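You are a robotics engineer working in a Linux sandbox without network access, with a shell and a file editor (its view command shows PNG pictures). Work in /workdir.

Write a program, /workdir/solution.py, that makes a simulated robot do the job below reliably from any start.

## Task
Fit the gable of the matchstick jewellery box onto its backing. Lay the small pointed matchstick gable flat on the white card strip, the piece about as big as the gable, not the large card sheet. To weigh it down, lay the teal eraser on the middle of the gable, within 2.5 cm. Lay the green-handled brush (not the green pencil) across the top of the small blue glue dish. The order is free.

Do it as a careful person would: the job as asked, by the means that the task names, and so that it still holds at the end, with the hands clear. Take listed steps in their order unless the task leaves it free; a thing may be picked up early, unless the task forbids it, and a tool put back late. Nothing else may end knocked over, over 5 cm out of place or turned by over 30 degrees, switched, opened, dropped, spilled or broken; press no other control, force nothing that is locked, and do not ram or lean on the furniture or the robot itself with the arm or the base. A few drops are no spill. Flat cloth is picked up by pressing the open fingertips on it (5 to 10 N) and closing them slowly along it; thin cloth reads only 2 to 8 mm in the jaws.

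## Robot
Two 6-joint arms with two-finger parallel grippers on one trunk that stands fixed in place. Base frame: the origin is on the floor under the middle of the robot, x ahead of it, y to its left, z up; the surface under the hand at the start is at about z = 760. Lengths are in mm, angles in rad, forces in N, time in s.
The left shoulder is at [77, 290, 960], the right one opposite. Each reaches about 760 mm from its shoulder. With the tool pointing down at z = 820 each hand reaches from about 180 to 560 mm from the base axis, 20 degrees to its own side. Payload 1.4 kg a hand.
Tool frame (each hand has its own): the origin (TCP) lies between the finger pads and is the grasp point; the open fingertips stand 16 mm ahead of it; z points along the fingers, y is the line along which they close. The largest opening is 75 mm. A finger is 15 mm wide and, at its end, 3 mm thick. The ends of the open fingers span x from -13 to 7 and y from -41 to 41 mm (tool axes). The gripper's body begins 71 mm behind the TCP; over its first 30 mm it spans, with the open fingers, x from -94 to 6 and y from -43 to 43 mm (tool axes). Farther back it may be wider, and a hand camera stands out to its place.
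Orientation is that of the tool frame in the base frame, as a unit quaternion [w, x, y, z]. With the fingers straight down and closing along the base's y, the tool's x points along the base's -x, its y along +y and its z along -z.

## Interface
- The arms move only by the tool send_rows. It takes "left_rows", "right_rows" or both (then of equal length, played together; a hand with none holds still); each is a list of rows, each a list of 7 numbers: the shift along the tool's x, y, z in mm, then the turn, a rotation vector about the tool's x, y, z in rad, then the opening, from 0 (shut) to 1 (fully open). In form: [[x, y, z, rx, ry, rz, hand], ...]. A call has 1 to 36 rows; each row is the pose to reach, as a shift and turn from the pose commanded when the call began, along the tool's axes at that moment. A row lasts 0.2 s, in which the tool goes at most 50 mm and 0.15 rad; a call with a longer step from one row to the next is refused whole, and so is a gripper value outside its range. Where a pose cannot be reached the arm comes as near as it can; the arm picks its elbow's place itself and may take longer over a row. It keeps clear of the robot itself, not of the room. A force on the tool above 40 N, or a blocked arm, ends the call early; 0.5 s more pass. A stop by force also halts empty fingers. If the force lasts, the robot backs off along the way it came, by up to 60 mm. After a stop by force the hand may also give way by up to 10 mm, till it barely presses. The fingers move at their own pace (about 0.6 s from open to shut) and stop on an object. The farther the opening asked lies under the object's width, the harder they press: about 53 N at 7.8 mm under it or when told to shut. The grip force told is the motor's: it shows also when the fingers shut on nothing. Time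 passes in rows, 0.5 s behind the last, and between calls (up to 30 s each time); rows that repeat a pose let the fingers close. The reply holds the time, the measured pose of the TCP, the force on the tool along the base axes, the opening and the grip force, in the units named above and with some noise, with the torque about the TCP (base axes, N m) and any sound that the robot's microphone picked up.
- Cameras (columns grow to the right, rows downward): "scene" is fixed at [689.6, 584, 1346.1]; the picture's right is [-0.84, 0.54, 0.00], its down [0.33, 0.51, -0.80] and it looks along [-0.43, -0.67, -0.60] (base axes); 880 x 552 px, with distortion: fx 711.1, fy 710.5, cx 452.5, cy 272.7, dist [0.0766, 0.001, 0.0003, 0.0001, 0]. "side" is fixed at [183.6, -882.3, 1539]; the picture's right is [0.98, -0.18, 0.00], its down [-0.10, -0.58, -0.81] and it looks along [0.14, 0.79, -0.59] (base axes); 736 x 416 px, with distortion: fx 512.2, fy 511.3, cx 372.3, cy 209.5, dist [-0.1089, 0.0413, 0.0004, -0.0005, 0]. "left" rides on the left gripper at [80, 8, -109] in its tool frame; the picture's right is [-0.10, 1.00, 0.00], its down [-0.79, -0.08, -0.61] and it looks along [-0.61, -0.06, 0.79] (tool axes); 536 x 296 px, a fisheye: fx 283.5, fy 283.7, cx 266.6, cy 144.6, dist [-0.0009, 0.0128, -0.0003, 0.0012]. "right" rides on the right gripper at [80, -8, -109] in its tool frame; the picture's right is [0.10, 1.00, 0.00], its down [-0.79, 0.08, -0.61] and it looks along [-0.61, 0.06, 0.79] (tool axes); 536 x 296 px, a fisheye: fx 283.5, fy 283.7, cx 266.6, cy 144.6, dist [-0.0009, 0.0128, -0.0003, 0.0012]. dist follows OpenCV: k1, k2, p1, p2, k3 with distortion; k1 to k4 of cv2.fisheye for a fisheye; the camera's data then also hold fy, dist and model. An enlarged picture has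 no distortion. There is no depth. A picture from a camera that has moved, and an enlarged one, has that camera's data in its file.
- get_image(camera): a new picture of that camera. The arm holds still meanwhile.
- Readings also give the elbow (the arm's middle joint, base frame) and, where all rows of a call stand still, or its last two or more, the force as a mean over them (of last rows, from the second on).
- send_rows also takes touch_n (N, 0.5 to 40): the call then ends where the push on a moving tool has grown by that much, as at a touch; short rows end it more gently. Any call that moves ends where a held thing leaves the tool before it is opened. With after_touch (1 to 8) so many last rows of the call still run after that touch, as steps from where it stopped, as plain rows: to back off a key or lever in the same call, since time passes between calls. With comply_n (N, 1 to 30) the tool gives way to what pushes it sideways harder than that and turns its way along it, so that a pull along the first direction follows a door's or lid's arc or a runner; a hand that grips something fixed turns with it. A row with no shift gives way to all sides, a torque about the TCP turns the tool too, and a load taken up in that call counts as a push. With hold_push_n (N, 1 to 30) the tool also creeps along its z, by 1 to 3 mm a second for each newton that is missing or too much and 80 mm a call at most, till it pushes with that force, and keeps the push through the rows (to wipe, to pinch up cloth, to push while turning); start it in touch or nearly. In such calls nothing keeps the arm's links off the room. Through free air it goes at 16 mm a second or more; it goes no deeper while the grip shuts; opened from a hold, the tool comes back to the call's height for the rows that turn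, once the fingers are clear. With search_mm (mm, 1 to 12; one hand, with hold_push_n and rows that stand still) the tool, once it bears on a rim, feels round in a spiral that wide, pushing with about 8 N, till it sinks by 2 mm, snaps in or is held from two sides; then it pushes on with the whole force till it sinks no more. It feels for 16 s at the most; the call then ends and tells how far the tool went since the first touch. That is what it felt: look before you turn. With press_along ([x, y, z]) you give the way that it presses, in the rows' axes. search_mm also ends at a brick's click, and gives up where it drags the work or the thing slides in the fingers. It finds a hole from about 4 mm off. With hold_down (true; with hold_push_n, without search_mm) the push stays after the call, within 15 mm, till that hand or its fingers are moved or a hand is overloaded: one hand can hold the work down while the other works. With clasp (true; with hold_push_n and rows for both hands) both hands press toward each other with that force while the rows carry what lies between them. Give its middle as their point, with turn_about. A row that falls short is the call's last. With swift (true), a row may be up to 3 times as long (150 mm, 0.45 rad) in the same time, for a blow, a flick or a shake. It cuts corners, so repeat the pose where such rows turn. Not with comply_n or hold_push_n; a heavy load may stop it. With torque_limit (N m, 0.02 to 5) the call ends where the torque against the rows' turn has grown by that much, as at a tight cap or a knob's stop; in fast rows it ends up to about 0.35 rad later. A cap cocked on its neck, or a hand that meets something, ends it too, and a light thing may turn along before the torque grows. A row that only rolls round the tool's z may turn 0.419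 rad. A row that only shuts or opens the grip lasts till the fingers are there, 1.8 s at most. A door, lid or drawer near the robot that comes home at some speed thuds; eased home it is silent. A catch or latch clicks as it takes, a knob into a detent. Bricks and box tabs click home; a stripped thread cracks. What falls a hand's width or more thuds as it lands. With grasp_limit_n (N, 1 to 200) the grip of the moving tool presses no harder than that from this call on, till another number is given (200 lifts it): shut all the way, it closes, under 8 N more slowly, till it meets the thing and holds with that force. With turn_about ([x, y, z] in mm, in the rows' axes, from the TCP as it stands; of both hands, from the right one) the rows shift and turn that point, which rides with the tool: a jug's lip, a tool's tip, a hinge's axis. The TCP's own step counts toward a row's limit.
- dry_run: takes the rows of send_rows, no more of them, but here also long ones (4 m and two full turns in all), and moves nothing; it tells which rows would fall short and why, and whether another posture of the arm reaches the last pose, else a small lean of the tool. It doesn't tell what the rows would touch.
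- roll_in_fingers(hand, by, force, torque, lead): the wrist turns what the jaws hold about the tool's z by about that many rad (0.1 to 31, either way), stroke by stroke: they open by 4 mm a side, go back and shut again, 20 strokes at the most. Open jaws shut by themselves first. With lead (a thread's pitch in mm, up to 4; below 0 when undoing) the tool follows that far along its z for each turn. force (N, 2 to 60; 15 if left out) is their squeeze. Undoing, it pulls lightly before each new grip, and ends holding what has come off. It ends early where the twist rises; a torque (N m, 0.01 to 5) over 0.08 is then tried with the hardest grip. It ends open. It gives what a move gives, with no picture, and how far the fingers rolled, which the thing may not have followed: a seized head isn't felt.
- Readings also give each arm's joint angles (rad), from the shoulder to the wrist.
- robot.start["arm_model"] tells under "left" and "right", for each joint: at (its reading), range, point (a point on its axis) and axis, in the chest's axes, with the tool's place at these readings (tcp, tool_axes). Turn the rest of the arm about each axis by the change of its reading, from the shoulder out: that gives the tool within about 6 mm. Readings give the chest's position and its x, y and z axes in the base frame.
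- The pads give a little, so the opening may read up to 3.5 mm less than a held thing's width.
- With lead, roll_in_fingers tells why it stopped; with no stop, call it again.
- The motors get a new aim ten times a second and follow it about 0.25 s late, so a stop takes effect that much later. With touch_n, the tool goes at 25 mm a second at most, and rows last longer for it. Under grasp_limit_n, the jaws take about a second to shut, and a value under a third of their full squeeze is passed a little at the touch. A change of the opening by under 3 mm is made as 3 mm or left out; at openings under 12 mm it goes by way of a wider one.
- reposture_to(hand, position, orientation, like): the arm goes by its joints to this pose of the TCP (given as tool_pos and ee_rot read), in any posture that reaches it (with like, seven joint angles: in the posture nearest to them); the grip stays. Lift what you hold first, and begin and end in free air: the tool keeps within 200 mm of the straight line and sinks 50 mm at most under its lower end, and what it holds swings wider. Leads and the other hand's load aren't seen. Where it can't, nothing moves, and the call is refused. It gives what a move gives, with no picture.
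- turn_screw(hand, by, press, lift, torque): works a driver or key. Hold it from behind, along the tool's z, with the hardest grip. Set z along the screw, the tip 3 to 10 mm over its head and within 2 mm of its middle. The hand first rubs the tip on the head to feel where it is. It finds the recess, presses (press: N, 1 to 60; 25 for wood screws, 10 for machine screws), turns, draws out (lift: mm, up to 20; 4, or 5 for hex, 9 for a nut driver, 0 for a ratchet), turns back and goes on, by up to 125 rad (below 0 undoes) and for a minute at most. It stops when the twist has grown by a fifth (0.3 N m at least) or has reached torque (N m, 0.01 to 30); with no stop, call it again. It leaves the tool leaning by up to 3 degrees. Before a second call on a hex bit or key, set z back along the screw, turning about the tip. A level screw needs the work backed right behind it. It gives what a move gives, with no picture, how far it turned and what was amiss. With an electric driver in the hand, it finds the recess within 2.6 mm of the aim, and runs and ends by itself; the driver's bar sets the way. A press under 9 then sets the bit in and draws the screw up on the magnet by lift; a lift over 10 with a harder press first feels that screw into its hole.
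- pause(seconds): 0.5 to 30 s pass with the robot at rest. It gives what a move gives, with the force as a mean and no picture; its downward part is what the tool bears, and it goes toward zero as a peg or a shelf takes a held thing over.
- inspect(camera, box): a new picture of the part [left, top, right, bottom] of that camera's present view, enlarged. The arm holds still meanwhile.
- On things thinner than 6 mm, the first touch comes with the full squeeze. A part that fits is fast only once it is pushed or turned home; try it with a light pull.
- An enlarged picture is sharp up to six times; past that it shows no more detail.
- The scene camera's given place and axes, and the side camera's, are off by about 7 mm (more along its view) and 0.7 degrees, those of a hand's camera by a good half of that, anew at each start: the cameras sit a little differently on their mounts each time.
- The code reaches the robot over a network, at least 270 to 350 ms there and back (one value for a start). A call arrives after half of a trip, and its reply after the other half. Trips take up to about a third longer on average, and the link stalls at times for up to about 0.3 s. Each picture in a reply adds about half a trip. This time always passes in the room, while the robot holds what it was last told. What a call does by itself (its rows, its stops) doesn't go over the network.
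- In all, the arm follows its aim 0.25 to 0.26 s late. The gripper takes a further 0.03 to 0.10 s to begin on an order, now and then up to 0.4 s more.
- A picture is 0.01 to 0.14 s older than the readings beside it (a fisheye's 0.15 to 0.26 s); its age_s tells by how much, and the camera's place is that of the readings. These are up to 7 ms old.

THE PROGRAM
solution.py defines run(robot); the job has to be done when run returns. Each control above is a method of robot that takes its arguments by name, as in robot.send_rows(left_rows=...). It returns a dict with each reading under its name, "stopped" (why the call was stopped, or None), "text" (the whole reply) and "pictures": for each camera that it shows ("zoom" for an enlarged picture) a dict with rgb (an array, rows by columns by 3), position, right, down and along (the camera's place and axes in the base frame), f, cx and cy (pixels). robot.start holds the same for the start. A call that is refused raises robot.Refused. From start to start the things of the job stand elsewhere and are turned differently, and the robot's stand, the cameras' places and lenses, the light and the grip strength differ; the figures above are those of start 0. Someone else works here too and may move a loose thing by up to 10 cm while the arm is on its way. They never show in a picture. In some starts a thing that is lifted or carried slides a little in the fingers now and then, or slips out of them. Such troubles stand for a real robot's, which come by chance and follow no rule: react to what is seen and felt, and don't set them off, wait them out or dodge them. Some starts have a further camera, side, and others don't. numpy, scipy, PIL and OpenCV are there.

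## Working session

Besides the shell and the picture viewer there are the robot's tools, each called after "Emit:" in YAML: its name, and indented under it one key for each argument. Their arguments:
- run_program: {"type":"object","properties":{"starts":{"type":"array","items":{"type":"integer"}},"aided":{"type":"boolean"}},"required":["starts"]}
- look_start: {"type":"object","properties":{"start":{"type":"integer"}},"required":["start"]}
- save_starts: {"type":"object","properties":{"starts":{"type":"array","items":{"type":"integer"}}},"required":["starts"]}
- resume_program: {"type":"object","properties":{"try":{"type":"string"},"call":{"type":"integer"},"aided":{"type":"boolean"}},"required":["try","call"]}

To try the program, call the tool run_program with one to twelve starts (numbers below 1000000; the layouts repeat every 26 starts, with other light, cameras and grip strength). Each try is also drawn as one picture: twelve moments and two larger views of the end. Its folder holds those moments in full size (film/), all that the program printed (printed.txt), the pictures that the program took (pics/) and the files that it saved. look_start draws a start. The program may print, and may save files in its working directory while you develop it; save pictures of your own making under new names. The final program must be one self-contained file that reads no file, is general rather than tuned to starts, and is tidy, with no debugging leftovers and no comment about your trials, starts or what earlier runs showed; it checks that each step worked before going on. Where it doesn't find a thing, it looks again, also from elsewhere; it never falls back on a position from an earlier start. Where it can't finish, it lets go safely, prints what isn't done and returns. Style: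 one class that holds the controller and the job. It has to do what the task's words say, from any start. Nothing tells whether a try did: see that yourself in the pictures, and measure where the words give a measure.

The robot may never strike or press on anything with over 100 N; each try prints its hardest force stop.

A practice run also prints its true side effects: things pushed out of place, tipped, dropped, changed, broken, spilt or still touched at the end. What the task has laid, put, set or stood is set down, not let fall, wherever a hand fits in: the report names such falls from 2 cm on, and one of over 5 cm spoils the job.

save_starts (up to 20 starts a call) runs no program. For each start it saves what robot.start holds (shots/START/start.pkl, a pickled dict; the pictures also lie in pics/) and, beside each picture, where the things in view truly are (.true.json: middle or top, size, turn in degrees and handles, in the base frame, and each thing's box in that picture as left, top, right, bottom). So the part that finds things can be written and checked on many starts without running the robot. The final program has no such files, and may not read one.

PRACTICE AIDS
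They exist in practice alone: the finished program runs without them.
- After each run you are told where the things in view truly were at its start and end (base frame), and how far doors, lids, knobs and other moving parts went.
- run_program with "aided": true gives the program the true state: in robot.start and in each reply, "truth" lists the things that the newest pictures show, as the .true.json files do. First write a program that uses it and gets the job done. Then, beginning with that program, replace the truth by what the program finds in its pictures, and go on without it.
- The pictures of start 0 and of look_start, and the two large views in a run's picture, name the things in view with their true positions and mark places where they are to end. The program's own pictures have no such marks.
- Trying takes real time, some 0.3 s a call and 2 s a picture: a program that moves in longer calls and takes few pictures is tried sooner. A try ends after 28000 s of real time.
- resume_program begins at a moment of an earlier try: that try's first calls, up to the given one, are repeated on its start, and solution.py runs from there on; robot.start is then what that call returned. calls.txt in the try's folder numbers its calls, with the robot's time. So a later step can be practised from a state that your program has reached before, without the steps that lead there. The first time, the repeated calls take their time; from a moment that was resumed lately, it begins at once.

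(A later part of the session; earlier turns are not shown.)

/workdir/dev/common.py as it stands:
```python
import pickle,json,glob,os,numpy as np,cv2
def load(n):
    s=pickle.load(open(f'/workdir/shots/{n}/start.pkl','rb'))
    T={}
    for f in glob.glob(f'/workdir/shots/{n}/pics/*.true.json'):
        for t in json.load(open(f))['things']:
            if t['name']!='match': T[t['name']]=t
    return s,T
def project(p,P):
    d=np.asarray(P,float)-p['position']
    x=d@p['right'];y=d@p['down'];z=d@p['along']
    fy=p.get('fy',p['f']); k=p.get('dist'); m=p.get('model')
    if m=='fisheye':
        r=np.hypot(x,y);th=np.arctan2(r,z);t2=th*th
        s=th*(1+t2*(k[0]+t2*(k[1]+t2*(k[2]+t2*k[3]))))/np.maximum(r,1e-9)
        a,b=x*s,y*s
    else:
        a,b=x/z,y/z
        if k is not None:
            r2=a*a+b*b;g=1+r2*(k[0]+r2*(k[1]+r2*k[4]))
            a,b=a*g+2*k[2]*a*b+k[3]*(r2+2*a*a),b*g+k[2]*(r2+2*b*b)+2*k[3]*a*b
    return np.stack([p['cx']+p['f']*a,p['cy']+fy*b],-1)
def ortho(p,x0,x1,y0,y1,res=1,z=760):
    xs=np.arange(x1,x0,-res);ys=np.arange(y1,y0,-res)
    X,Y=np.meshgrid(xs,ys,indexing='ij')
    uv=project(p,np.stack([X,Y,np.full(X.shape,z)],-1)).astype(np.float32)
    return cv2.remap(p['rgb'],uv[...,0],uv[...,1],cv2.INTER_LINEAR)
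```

```bash
cd /workdir/runs/003_start0; ls . pics film; cat calls.txt; grep -v -E '^(left|chest)' printed.txt | cut -c1-600 | head -150
```

```text
.:
calls.txt
film
film.png
log.pkl
pics
printed.txt
solution.py

film:
00_0s.png
01_0s.png
02_6s.png
03_6s.png
04_11s.png
05_11s.png
06_17s.png
07_17s.png
08_23s.png
09_23s.png
10_25s.png
11_25s.png

pics:
000_left.json
000_left.png
000_right.json
000_right.png
000_scene.json
000_scene.png
000_side.json
000_side.png
006_right.json
006_right.png
007_zoom.json
007_zoom.png
008_zoom.json
008_zoom.png
010_right.json
010_right.png
012_right.json
012_right.png
018_right.json
018_right.png
022_right.json
022_right.png
1 1.7 s pause
2 2.0 s dry_run
3 3.9 s send_rows
4 5.7 s pause
5 6.1 s get_image
6 6.6 s inspect
7 7.1 s inspect
8 8.6 s send_rows
9 8.9 s get_image
10 10.5 s send_rows
11 10.8 s get_image
12 12.3 s send_rows
13 17.1 s send_rows
14 18.9 s pause
15 19.2 s get_image
16 20.8 s send_rows
17 23.2 s send_rows
18 23.6 s get_image
19 24.9 s send_rows
== start ['scene', 'right', 'left', 'side']
clock: 0.0
right_tool_pos: [364.0, -157.4, 943.6]
right_ee_rot: [0.007, -0.001, 1.0, 0.0]
right_wrist_force: [0.5, -0.3, 0.3]
right_torque: [-0.01, -0.03, 0.01]
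right_opening: 75.1
right_grasp_force: 0.0
right_joint angles: [0.393, 0.396, 0.0, 1.491, 1.243, 1.576, 0.389]
right_elbow: [173.0, -253.0, 1204.0]
['stopped', 'text', 'clock', 'left_tool_pos', 'left_ee_rot', 'left_wrist_force', 'left_torque', 'left_opening', 'left_grasp_force', 'left_joint angles', 'left_elbow', 'right_tool_pos', 'right_ee_rot', 'right_wrist_force', 'right_torque', 'right_opening', 'right_grasp_force', 'right_joint angles', 'right_elbow', 'chest position', 'chest axes', 'truth', 'pictures', 'arm_model'] ['Refused', 'start']
== pause []
clock: 1.7
right_tool_pos: [364.2, -157.4, 943.6]
right_ee_rot: [0.007, -0.001, 1.0, 0.0]
right_wrist_force: [-0.1, -0.6, -0.2]
right_mean force: [-0.03, -0.02, -0.02]
right_torque: [0.03, -0.06, 0.0]
right_opening: 75.1
right_grasp_force: 0.0
right_joint angles: [0.393, 0.396, 0.0, 1.491, 1.243, 1.576, 0.389]
right_elbow: [173.0, -253.0, 1204.0]
== dry []
right hand would fall short: row 1 (row 1: joint 4 at its end (1 is at the shoulder); short by 177.0 mm and 0.0 rad; no clear posture reaches the last pose from here)
== down []
clock: 3.9
right_tool_pos: [367.5, -156.2, 848.5]
right_ee_rot: [0.012, 0.0, 1.0, 0.002]
right_wrist_force: [1.6, 0.2, 2.4]
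right_torque: [-0.03, 0.07, -0.01]
right_opening: 75.1
right_grasp_force: 0.1
right_joint angles: [0.391, 0.489, 0.0, 1.745, 0.883, 1.576, 0.391]
right_elbow: [192.7, -245.1, 1193.0]
right joints allow a turn about the tool's z of: [1.571, -2.618]
== pause []
clock: 5.7
right_tool_pos: [367.2, -156.1, 848.5]
right_ee_rot: [0.012, 0.0, 1.0, 0.002]
right_wrist_force: [0.2, 0.0, 2.0]
right_mean force: [0.29, 0.41, 1.82]
right_torque: [-0.02, 0.05, -0.01]
right_opening: 75.1
right_grasp_force: 0.0
right_joint angles: [0.391, 0.489, 0.0, 1.745, 0.885, 1.576, 0.391]
right_elbow: [192.7, -245.1, 1193.0]
== img ['right']
taken
== zoom ['zoom']
2.49 times; it has an f, cx and cy of its own
== zoom ['zoom']
2.21 times; it has an f, cx and cy of its own
== half []
clock: 8.6
right_tool_pos: [366.9, -156.2, 848.3]
right_ee_rot: [0.012, 0.0, 1.0, 0.002]
right_wrist_force: [-0.2, 0.0, 1.1]
right_mean force: [-1.27, -0.45, 1.18]
right_torque: [0.04, 0.04, 0.0]
right_opening: 38.0
right_grasp_force: 0.1
right_joint angles: [0.391, 0.489, 0.0, 1.745, 0.885, 1.576, 0.391]
right_elbow: [192.7, -245.1, 1193.0]
right joints allow a turn about the tool's z of: [1.571, -2.618]
== img ['right']
taken
== shut []
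clock: 10.5
right_tool_pos: [366.8, -156.3, 848.2]
right_ee_rot: [0.012, 0.0, 1.0, 0.002]
right_wrist_force: [-0.4, 0.5, 1.1]
right_mean force: [-1.07, 0.13, 1.39]
right_torque: [-0.02, 0.01, -0.04]
right_opening: 0.0
right_grasp_force: 41.2
right_joint angles: [0.391, 0.489, 0.0, 1.747, 0.885, 1.576, 0.391]
right_elbow: [192.7, -245.1, 1193.0]
right joints allow a turn about the tool's z of: [1.571, -2.618]
== img ['right']
taken
== side []
clock: 12.3
right_tool_pos: [366.0, -276.6, 841.4]
right_ee_rot: [0.003, -0.003, 1.0, -0.004]
right_wrist_force: [2.1, 0.4, 0.0]
right_torque: [-0.07, 0.02, -0.07]
right_opening: 75.1
right_grasp_force: 0.1
right_joint angles: [0.07, 0.419, 0.0, 1.885, 0.833, 1.578, 0.066]
right_elbow: [187.1, -290.8, 1201.0]
right joints allow a turn about the tool's z of: [2.094, -2.094]
== touch []
clock: 17.1
right_tool_pos: [367.8, -277.2, 775.8]
right_ee_rot: [0.008, -0.002, 1.0, -0.003]
right_wrist_force: [-0.1, -0.7, 0.6]
right_torque: [-0.01, -0.01, 0.0]
right_opening: 75.1
right_grasp_force: 0.1
right_joint angles: [0.068, 0.559, 0.0, 1.977, 0.592, 1.578, 0.066]
right_elbow: [220.1, -289.0, 1184.0]
right joints allow a turn about the tool's z of: [2.094, -2.094]
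stopped in row 20 (right hand): the force on the tool changed by as much as was asked; the commanded pose now lies on the row's line, as far along as the tool got
== pause []
clock: 18.9
right_tool_pos: [367.7, -277.3, 775.7]
right_ee_rot: [0.008, -0.002, 1.0, -0.003]
right_wrist_force: [1.5, -0.2, 0.0]
right_mean force: [1.34, 0.15, 0.21]
right_torque: [-0.08, 0.01, -0.02]
right_opening: 75.1
right_grasp_force: 0.0
right_joint angles: [0.068, 0.559, 0.0, 1.977, 0.59, 1.578, 0.065]
right_elbow: [220.1, -289.0, 1184.0]
== img ['right']
taken
== zero []
clock: 20.8
right_tool_pos: [367.7, -277.3, 775.7]
right_ee_rot: [0.008, -0.002, 1.0, -0.003]
right_wrist_force: [0.9, -0.1, -0.5]
right_mean force: [1.22, 0.08, 0.37]
right_torque: [0.0, 0.04, 0.02]
right_opening: 75.1
right_grasp_force: 0.0
right_joint angles: [0.068, 0.559, 0.0, 1.977, 0.59, 1.578, 0.065]
right_elbow: [220.1, -289.0, 1184.0]
right joints allow a turn about the tool's z of: [2.094, -2.094]
== push []
clock: 23.2
right_tool_pos: [368.2, -277.4, 774.0]
right_ee_rot: [0.01, -0.002, 1.0, -0.002]
right_wrist_force: [-0.5, -0.2, 6.5]
right_mean force: [-0.36, -0.14, 6.62]
right_torque: [0.19, 0.08, -0.04]
right_opening: 74.8
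right_grasp_force: 0.0
right_joint angles: [0.068, 0.562, 0.0, 1.979, 0.583, 1.578, 0.065]
right_elbow: [220.0, -289.0, 1182.8]
right joints allow a turn about the tool's z of: [2.094, -2.094]
== img ['right']
taken
== up []
clock: 24.9
right_tool_pos: [362.1, -277.3, 797.7]
right_ee_rot: [0.0, -0.002, 1.0, -0.003]
right_wrist_force: [0.2, -0.1, -2.4]
right_torque: [-0.04, 0.01, 0.03]
right_opening: 75.1
right_grasp_force: 0.0
```

```bash
cd /workdir/runs/003_start0/pics; cat 007_zoom.json; echo; cat 008_zoom.json; python3 -c "
import cv2,numpy as np
for f in ['007_zoom','008_zoom']: print(cv2.imread(f+'.png').shape)
ims=[cv2.resize(cv2.imread(f+'.png'),None,fx=1.5,fy=1.5,interpolation=cv2.INTER_CUBIC) for f in ['006_right','010_right','012_right','018_right','022_right']]
z=cv2.imread('007_zoom.png'); z=cv2.resize(z,None,fx=444/z.shape[0],fy=444/z.shape[0]); t=np.zeros_like(ims[0]); t[:z.shape[0],:z.shape[1]]=z[:444,:804]
ims.append(t)
cv2.imwrite('/workdir/dev/a.png',np.vstack([np.hstack(ims[i:i+2]) for i in (0,2,4)]))
"
```

```text
{"position": [284.2, -164.3, 955.3], "right": [-0.0976, 0.9953, 0.0003], "down": [0.7727, 0.0756, 0.6302], "along": [0.6272, 0.0618, -0.7764], "f": 705.1, "cx": 257.7, "cy": 308.3, "age_s": 0.176}
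{"position": [689.6, 584.0, 1346.1], "right": [-0.8398, 0.5429, 0.0], "down": [0.3278, 0.5071, -0.7971], "along": [-0.4327, -0.6694, -0.6038], "f": 1568.1, "cx": 718.5, "cy": 488.0, "age_s": 0.092}(536, 536, 3)
(548, 880, 3)
```

View /workdir/dev/a.png

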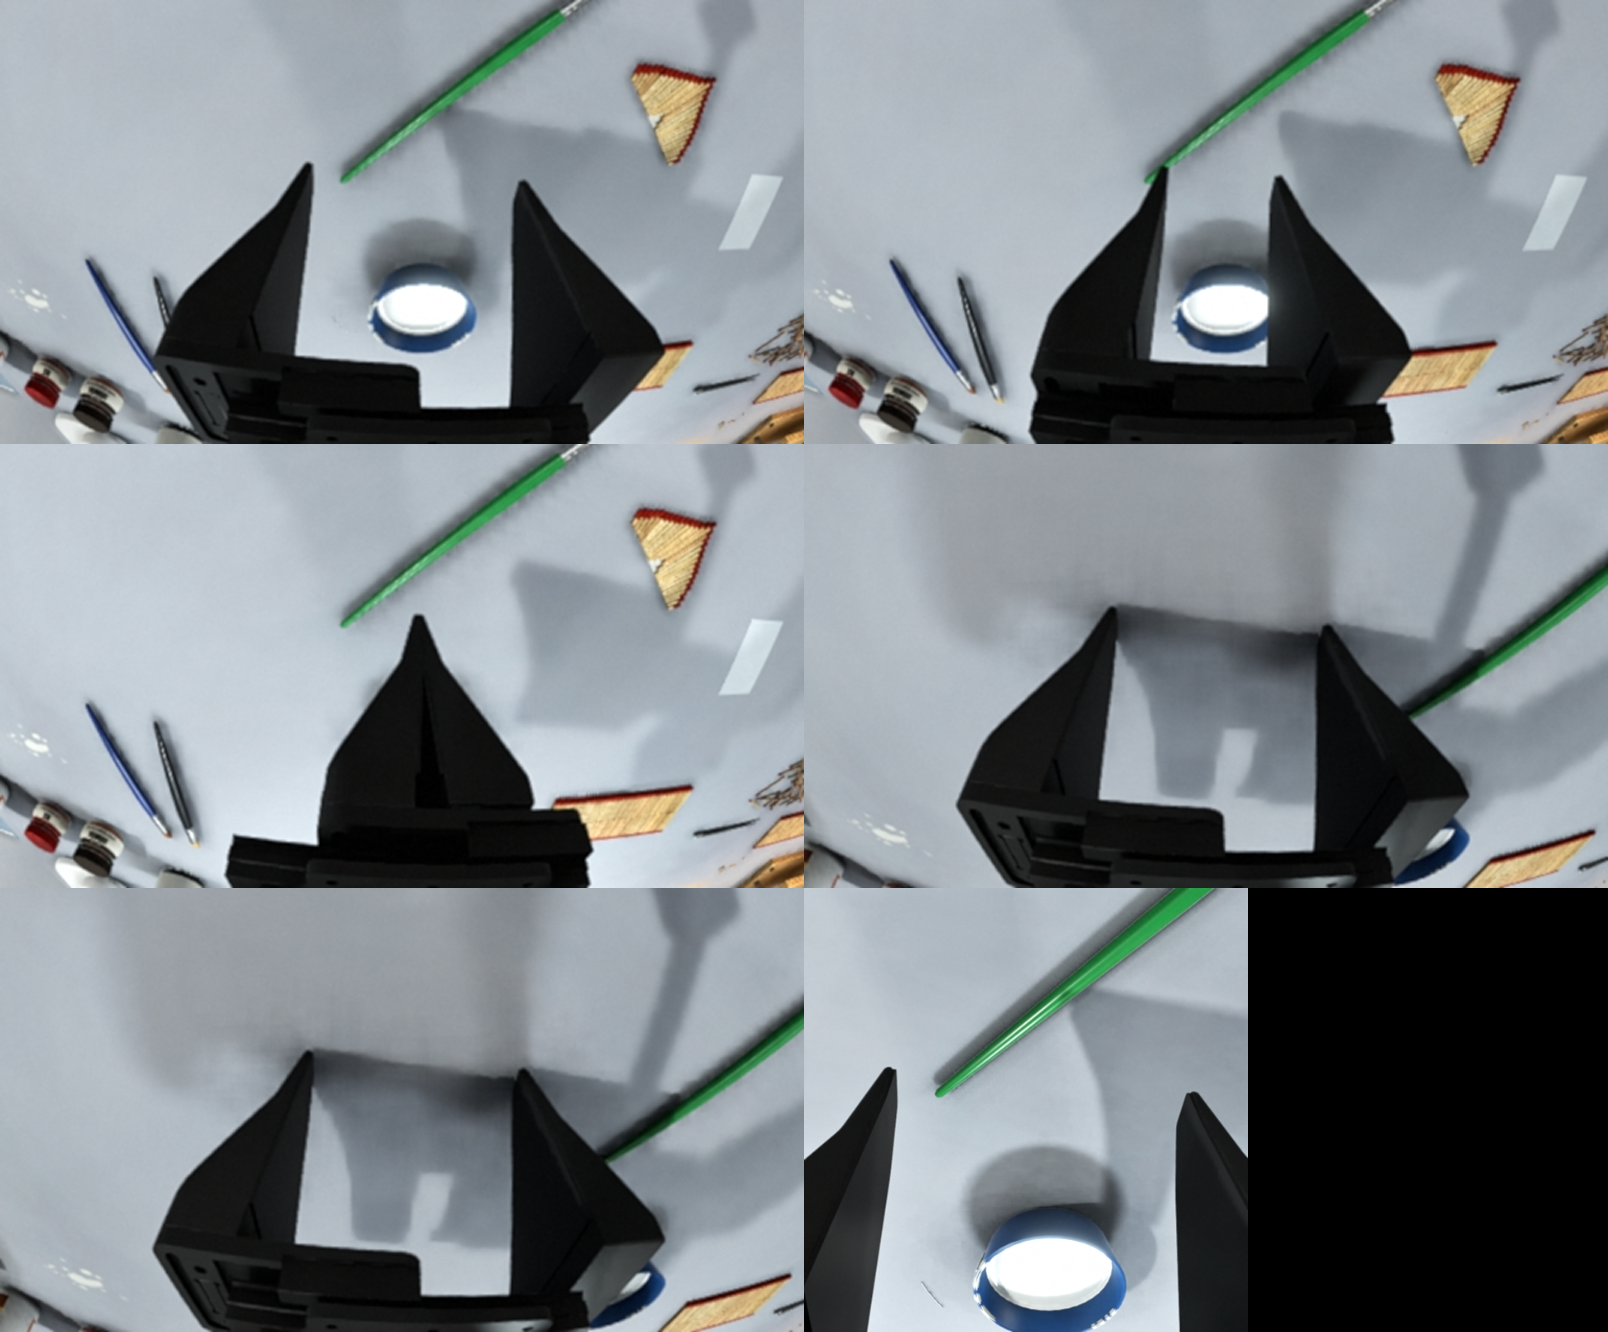

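View /workdir/runs/003_start0/film.png

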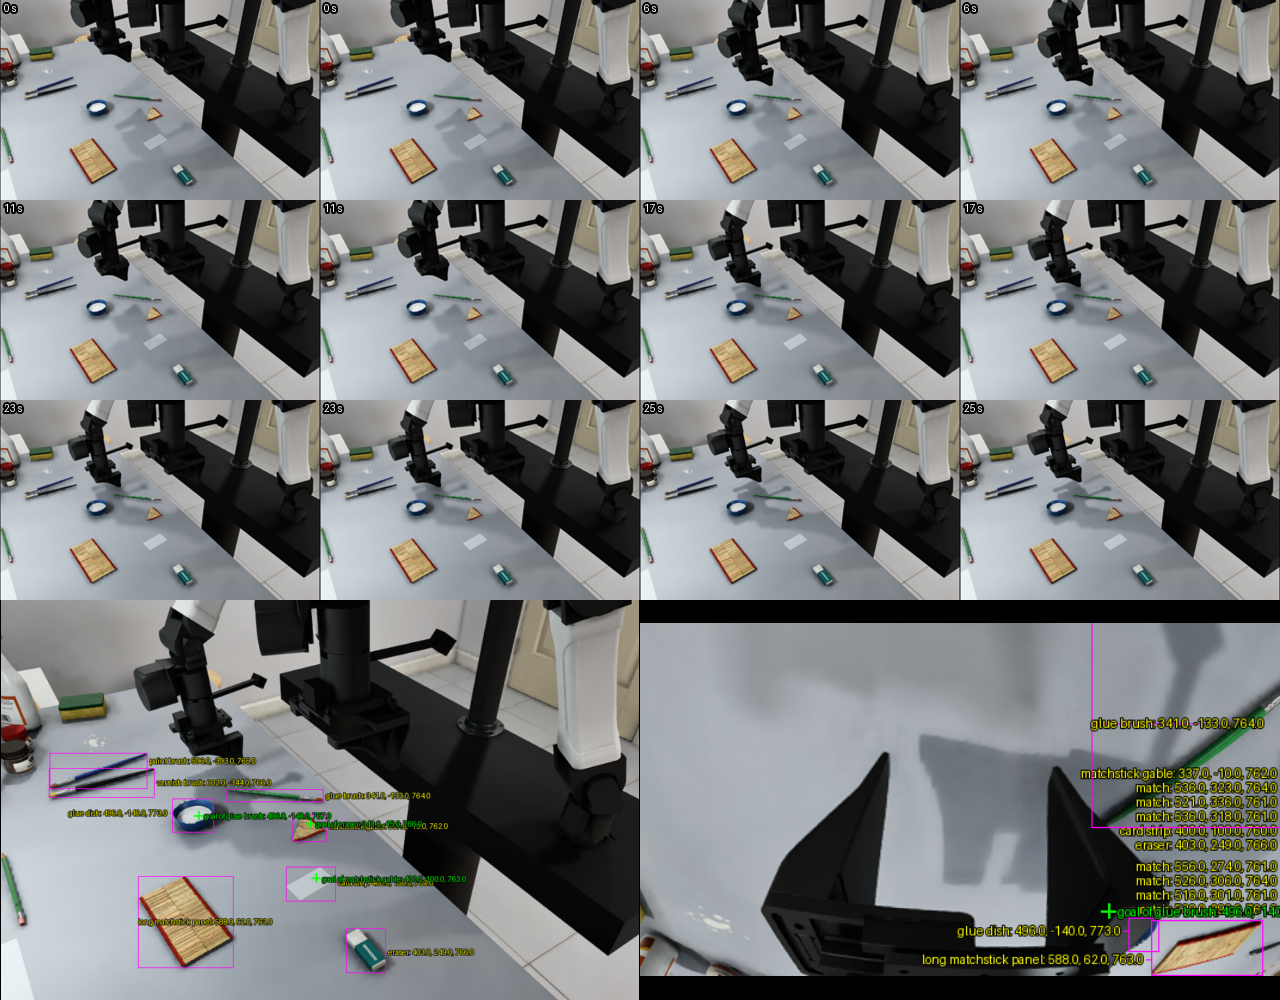

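```bash
cat > /workdir/dev/base.py <<'E'
import numpy as np, pickle
from scipy.spatial.transform import Rotation as Rot
def quat(q): return Rot.from_quat([q[1],q[2],q[3],q[0]])
def down(yaw): return Rot.from_euler('z',yaw,degrees=True)*Rot.from_matrix(np.diag([-1.,1,-1]))
def project(p,P):
    d=np.asarray(P,float)-p['position']
    x=d@p['right'];y=d@p['down'];z=d@p['along']
    fy=p.get('fy',p['f']); k=p.get('dist'); m=p.get('model')
    if m=='fisheye':
        r=np.hypot(x,y);th=np.arctan2(r,z);t2=th*th
        s=th*(1+t2*(k[0]+t2*(k[1]+t2*(k[2]+t2*k[3]))))/np.maximum(r,1e-9)
        a,b=x*s,y*s
    else:
        a,b=x/z,y/z
        if k is not None:
            r2=a*a+b*b;g=1+r2*(k[0]+r2*(k[1]+r2*k[4]))
            a,b=a*g+2*k[2]*a*b+k[3]*(r2+2*a*a),b*g+k[2]*(r2+2*b*b)+2*k[3]*a*b
    return np.stack([p['cx']+p['f']*a,p['cy']+fy*b],-1)
class X:
    def __init__(s,robot):
        s.r=robot; s.last=robot.start; s.log=[('start',robot.start,None)]
        s.cmd={h:(np.array(robot.start[h+'_tool_pos']),quat(robot.start[h+'_ee_rot'])) for h in('left','right')}
        s.g={'left':1,'right':1}
        s.T={t['name']:t for t in robot.start.get('truth',[])} if isinstance(robot.start.get('truth'),list) else None
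    def rec(s,tag,r):
        if 'left_tool_pos' in r: s.last=r
        s.log.append((tag,r,{h:(p.copy(),R.as_matrix()) for h,(p,R) in s.cmd.items()}))
        if r.get('stopped'): print(tag,'STOP',r['stopped'])
        return r
    def go(s,h,p,R,g=None,step=30,hold=1,tag='go',**kw):
        if g is not None: s.g[h]=g
        p0,R0=s.cmd[h]; d=R0.inv().apply(np.array(p,float)-p0); w=(R0.inv()*R).as_rotvec()
        n=int(max(1,np.ceil(np.linalg.norm(d)/step),np.ceil(np.linalg.norm(w)/0.13)))
        rows=[[*map(float,d*i/n),*map(float,w*i/n),s.g[h]] for i in range(1,n+1)]; rows+=[rows[-1]]*hold
        r=s.r.send_rows(**{h+'_rows':rows},**kw)
        s.cmd[h]=(np.array(p,float),R)
        if r['stopped']:
            u=(np.array(p)-p0)/np.linalg.norm(np.array(p)-p0); s.cmd[h]=(p0+u*((np.array(r[h+'_tool_pos'])-p0)@u),R)
        return s.rec(tag+':'+h,r)
    def pic(s,c): return s.rec('pic:'+c,s.r.get_image(camera=c))['pictures'][c]
    def zoom(s,c,box): return s.rec('zoom:'+c,s.r.inspect(camera=c,box=[int(b) for b in box]))['pictures']['zoom']
    def save(s): pickle.dump(s.log,open('log.pkl','wb'))
E
cd /workdir; (cat dev/base.py; cat <<'E'
def run(robot):
    x=X(robot)
    print(type(robot.start['truth']), str(robot.start['truth'])[:300])
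    x.go('left',[300,330,950],down(0))
    sc=robot.start['pictures']['scene']
    for h in('right','left'):
        sg=1 if h=='right' else -1
        for c in ([240,90,296,146],[180,85,236,141],[320,95,376,151]): x.zoom(h,c)
        poses=[(400,-50,950,0),(400,-50,870,0),(400,-50,815,0),(400,30,815,0),(400,30,815,-45),(400,30,815,-90),(400,30,815,-45),(400,30,815,0),(400,30,815,45),(400,30,815,90),
           (320,0,815,60),(320,0,815,0),(320,0,815,-60),(300,-100,860,0),(450,-100,860,0),(450,100,860,0),(300,100,860,0),(380,0,900,0)]
        for i,(a,b,c,yaw) in enumerate(poses):
            if h=='left': b=b+60
            x.go(h,[a,b,c],down(yaw)); x.pic(h)
        x.go(h,[300,-330*sg,950],down(0))
        x.pic('scene')
    for t in robot.start['truth']:
        if t['name'] in('matchstick gable','card strip','eraser','glue brush','glue dish'):
            u,v=project(sc,t['centre']); x.zoom('scene',[u-74,v-46,u+74,v+46])
    x.go('left',[400,200,830],down(0)); u,v=project(sc,[400,200,850]); x.zoom('scene',[u-110,v-70,u+110,v+70])
    x.go('left',[400,200,830],down(60)); x.zoom('scene',[u-110,v-70,u+110,v+70])
    x.save()
E
) > solution.py
```

```text
(no output)
```

Emit:
run_program:
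  starts: [0,6,25]
  aided: true

```text
start 0: the program ran to its end; ended at 118 s after 92 calls; force stops 0; side effects: none; picture: runs/004_start0/film.png
truly, at the start (base frame, mm): matchstick gable middle [337.0, -10.0, 762.0], turned 124.0 degrees; card strip middle [400.0, 100.0, 760.0], its own corners [[364.0, 114.0, 760.0], [368.0, 77.0, 760.0], [436.0, 85.0, 760.0], [432.0, 122.0, 760.0]], 100% lying open; eraser middle [403.0, 249.0, 766.0], turned -90.0 degrees; glue brush middle [341.0, -133.0, 764.0], turned 137.0 degrees; glue dish middle [496.0, -140.0, 773.0], turned 27.0 degrees; varnish brush middle [602.0, -344.0, 766.0], turned -4.0 degrees; match middle [516.0, 301.0, 761.0], turned -66.0 degrees; match middle [530.0, 290.0, 761.0], turned -71.0 degrees; match middle [526.0, 306.0, 764.0], turned 33.0 degrees; long matchstick panel middle [588.0, 62.0, 763.0], turned -90.0 degrees; match middle [556.0, 274.0, 761.0], turned -43.0 degrees; match middle [536.0, 318.0, 761.0], turned 113.0 degrees; match middle [521.0, 336.0, 761.0], turned -92.0 degrees; match middle [536.0, 323.0, 764.0], turned 7.0 degrees; paint brush middle [596.0, -393.0, 765.0], turned 7.0 degrees; match middle [574.0, 290.0, 761.0], turned 106.0 degrees
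truly, at the end (base frame, mm): matchstick gable middle [337.0, -10.0, 762.0], turned 124.0 degrees; card strip middle [400.0, 100.0, 760.0], its own corners [[364.0, 114.0, 760.0], [368.0, 77.0, 760.0], [436.0, 85.0, 760.0], [432.0, 122.0, 760.0]], 100% lying open; eraser middle [403.0, 249.0, 766.0], turned -90.0 degrees; glue brush middle [341.0, -133.0, 764.0], turned 137.0 degrees; glue dish middle [496.0, -140.0, 773.0], turned 27.0 degrees; match middle [516.0, 301.0, 761.0], turned -66.0 degrees; match middle [530.0, 290.0, 761.0], turned -71.0 degrees; match middle [526.0, 306.0, 764.0], turned 33.0 degrees; match middle [521.0, 336.0, 761.0], turned -92.0 degrees; match middle [536.0, 318.0, 761.0], turned 113.0 degrees; match middle [556.0, 274.0, 761.0], turned -43.0 degrees; match middle [536.0, 323.0, 764.0], turned 7.0 degrees; match middle [533.0, 351.0, 761.0], turned -79.0 degrees; match middle [516.0, 376.0, 761.0], turned -88.0 degrees; match middle [574.0, 290.0, 761.0], turned 106.0 degrees; match middle [552.0, 337.0, 761.0], turned 91.0 degrees
truly, parts that move: blue matchbox tray slides from 0 (shut) to 40 (open) mm: 0 at the start, 0 to 0 on the way, 0 at the end; tweezer leg turns from 0 (shut) to 4 (open) degrees: -0 at the start, -0 to -0 on the way, -0 at the end; green matchbox tray slides from 0 (shut) to 40 (open) mm: 0 at the start, 0 to 0 on the way, 0 at the end; purple matchbox tray slides from 0 (shut) to 40 (open) mm: 0 at the start, 0 to 0 on the way, 0 at the end; spray bottle trigger turns from 0 (shut) to 20 (open) degrees: -0 at the start, -0 to -0 on the way, -0 at the end
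<class 'list'> [{'name': 'matchstick gable', 'centre': [337.0, -10.0, 762.0], 'size': [56.0, 72.0, 3.0], 'yaw': 124.0, 'tilt': 0, 'foot_top_z': [760.0, 763.0]}, {'name': 'card strip', 'centre': [400.0, 100.0, 760.0], 'corners': [[436.0, 85.0, 760.0], [432.0, 122.0, 760.0], [364.0, 114.0, 760.0], [368.0, 77.0, 760.

start 6: the program ran to its end; ended at 129 s after 92 calls; force stops 0; side effects: none; picture: runs/004_start6/film.png
truly, at the start (base frame, mm): matchstick gable middle [447.0, 41.0, 762.0], turned -91.0 degrees; card strip middle [400.0, 150.0, 760.0], its own corners [[364.0, 164.0, 760.0], [369.0, 127.0, 760.0], [436.0, 135.0, 760.0], [432.0, 172.0, 760.0]], 100% lying open; eraser middle [442.0, 310.0, 766.0], turned -90.0 degrees; glue brush middle [318.0, -94.0, 764.0], turned 112.0 degrees; glue dish middle [553.0, -39.0, 773.0], turned 90.0 degrees; match middle [516.0, 351.0, 761.0], turned -66.0 degrees; match middle [530.0, 340.0, 761.0], turned -71.0 degrees; match middle [526.0, 356.0, 764.0], turned 33.0 degrees; varnish brush middle [602.0, -294.0, 766.0], turned -4.0 degrees; match middle [556.0, 324.0, 761.0], turned -43.0 degrees; long matchstick panel middle [588.0, 112.0, 763.0], turned -90.0 degrees; match middle [521.0, 386.0, 761.0], turned -92.0 degrees; match middle [536.0, 368.0, 761.0], turned 113.0 degrees; match middle [536.0, 373.0, 764.0], turned 7.0 degrees; paint brush middle [596.0, -343.0, 765.0], turned 7.0 degrees; match middle [574.0, 340.0, 761.0], turned 106.0 degrees
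truly, at the end (base frame, mm): matchstick gable middle [447.0, 41.0, 762.0], turned -91.0 degrees; card strip middle [400.0, 150.0, 760.0], its own corners [[364.0, 164.0, 760.0], [369.0, 127.0, 760.0], [436.0, 135.0, 760.0], [432.0, 172.0, 760.0]], 100% lying open; eraser middle [442.0, 310.0, 766.0], turned -90.0 degrees; glue brush middle [318.0, -94.0, 764.0], turned 112.0 degrees; glue dish middle [553.0, -39.0, 773.0], turned 90.0 degrees; match middle [516.0, 351.0, 761.0], turned -66.0 degrees; match middle [530.0, 340.0, 761.0], turned -71.0 degrees; match middle [526.0, 356.0, 764.0], turned 33.0 degrees; match middle [556.0, 324.0, 761.0], turned -43.0 degrees; match middle [536.0, 368.0, 761.0], turned 113.0 degrees; match middle [521.0, 386.0, 761.0], turned -92.0 degrees; match middle [536.0, 373.0, 764.0], turned 7.0 degrees; match middle [574.0, 340.0, 761.0], turned 106.0 degrees; match middle [587.0, 324.0, 761.0], turned -114.0 degrees; long matchstick panel middle [588.0, 112.0, 763.0], turned -90.0 degrees; match middle [578.0, 347.0, 764.0], turned 84.0 degrees
truly, parts that move: spray bottle trigger turns from 0 (shut) to 20 (open) degrees: -0 at the start, -0 to -0 on the way, -0 at the end
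<class 'list'> [{'name': 'matchstick gable', 'centre': [447.0, 41.0, 762.0], 'size': [56.0, 72.0, 3.0], 'yaw': -91.0, 'tilt': 0, 'foot_top_z': [760.0, 763.0]}, {'name': 'card strip', 'centre': [400.0, 150.0, 760.0], 'corners': [[436.0, 135.0, 760.0], [432.0, 172.0, 760.0], [364.0, 164.0, 760.0], [369.0, 127.0, 760

start 25: the program ran to its end; ended at 114 s after 92 calls; force stops 0; side effects: none; picture: runs/004_start25/film.png
truly, at the start (base frame, mm): matchstick gable middle [383.0, 20.0, 762.0], turned 171.0 degrees; card strip middle [400.0, 150.0, 760.0], its own corners [[364.0, 164.0, 760.0], [369.0, 127.0, 760.0], [436.0, 135.0, 760.0], [432.0, 172.0, 760.0]], 100% lying open; eraser middle [471.0, 241.0, 766.0], turned -90.0 degrees; glue brush middle [313.0, -88.0, 764.0], turned 149.0 degrees; glue dish middle [558.0, -176.0, 773.0], turned 122.0 degrees; long matchstick panel middle [588.0, 112.0, 763.0], turned -90.0 degrees; match middle [516.0, 351.0, 761.0], turned -66.0 degrees; match middle [530.0, 340.0, 761.0], turned -71.0 degrees; match middle [556.0, 324.0, 761.0], turned -43.0 degrees; match middle [536.0, 368.0, 761.0], turned 113.0 degrees; varnish brush middle [602.0, -294.0, 766.0], turned -4.0 degrees; match middle [536.0, 373.0, 764.0], turned 7.0 degrees; match middle [521.0, 386.0, 761.0], turned -92.0 degrees; paint brush middle [596.0, -343.0, 765.0], turned 7.0 degrees; tweezers middle [632.0, 313.0, 764.0], turned 93.0 degrees; match middle [516.0, 426.0, 761.0], turned -88.0 degrees
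truly, at the end (base frame, mm): matchstick gable middle [348.0, -24.0, 762.0], turned 172.0 degrees; card strip middle [400.0, 150.0, 760.0], its own corners [[364.0, 164.0, 760.0], [369.0, 127.0, 760.0], [436.0, 135.0, 760.0], [432.0, 172.0, 760.0]], 100% lying open; eraser middle [471.0, 241.0, 766.0], turned -90.0 degrees; glue brush middle [313.0, -88.0, 764.0], turned 149.0 degrees; glue dish middle [558.0, -176.0, 773.0], turned 122.0 degrees; match middle [516.0, 351.0, 761.0], turned -66.0 degrees; match middle [530.0, 340.0, 761.0], turned -71.0 degrees; match middle [526.0, 356.0, 764.0], turned 33.0 degrees; match middle [556.0, 324.0, 761.0], turned -43.0 degrees; match middle [536.0, 368.0, 761.0], turned 113.0 degrees; match middle [521.0, 386.0, 761.0], turned -92.0 degrees; match middle [536.0, 373.0, 764.0], turned 7.0 degrees; match middle [574.0, 340.0, 761.0], turned 106.0 degrees; match middle [587.0, 324.0, 761.0], turned -114.0 degrees; long matchstick panel middle [588.0, 112.0, 763.0], turned -90.0 degrees; match middle [533.0, 401.0, 761.0], turned -79.0 degrees
truly, parts that move: blue matchbox tray slides from 0 (shut) to 40 (open) mm: 0 at the start, 0 to 0 on the way, 0 at the end; spray bottle trigger turns from 0 (shut) to 20 (open) degrees: -0 at the start, -0 to -0 on the way, -0 at the end; tweezer leg turns from 0 (shut) to 4 (open) degrees: -0 at the start, -0 to -0 on the way, -0 at the end
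<class 'list'> [{'name': 'matchstick gable', 'centre': [383.0, 20.0, 762.0], 'size': [56.0, 72.0, 3.0], 'yaw': 171.0, 'tilt': 0, 'foot_top_z': [760.0, 763.0]}, {'name': 'card strip', 'centre': [400.0, 150.0, 760.0], 'corners': [[436.0, 135.0, 760.0], [432.0, 172.0, 760.0], [364.0, 164.0, 760.0], [369.0, 127.0, 760
```

```bash
cd /workdir/dev; cat >> common.py <<'E'
def sheet(ims,cols,w,path='/workdir/dev/a.png',labels=None):
    out=[]
    for i,im in enumerate(ims):
        if im.ndim==2: im=np.dstack([im]*3)
        im=cv2.resize(im,(w,int(round(im.shape[0]*w/im.shape[1]))),interpolation=cv2.INTER_AREA if im.shape[1]>w else cv2.INTER_CUBIC).copy()
        if labels is not None: cv2.putText(im,str(labels[i]),(4,16),0,0.5,(255,0,255),1)
        out.append(im)
    rows=[]
    for i in range(0,len(out),cols):
        r=out[i:i+cols];h=max(a.shape[0] for a in r)
        row=np.zeros((h,w*cols,3),np.uint8)
        for j,a in enumerate(r): row[:a.shape[0],j*w:j*w+w]=a
        rows.append(row)
    cv2.imwrite(path,np.vstack(rows)[...,::-1])
E
python3 -c "
from common import *
L=pickle.load(open('../runs/004_start6/log.pkl','rb'))
z=[r['pictures']['zoom']['rgb'] for t,r,c in L if t=='zoom:scene']
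sheet(z[:1]+z[2:],2,800)
z=[r['pictures']['zoom']['rgb'] for t,r,c in L if t in('zoom:left','zoom:right')]
print([a.shape for a in z])
p=[r['pictures'][t[4:]]['rgb'] for t,r,c in L if t in('pic:right',)]
sheet(p,3,536,'b.png')
"
```

```text
[(536, 536, 3), (536, 536, 3), (536, 536, 3), (536, 536, 3), (536, 536, 3), (536, 536, 3)]
```

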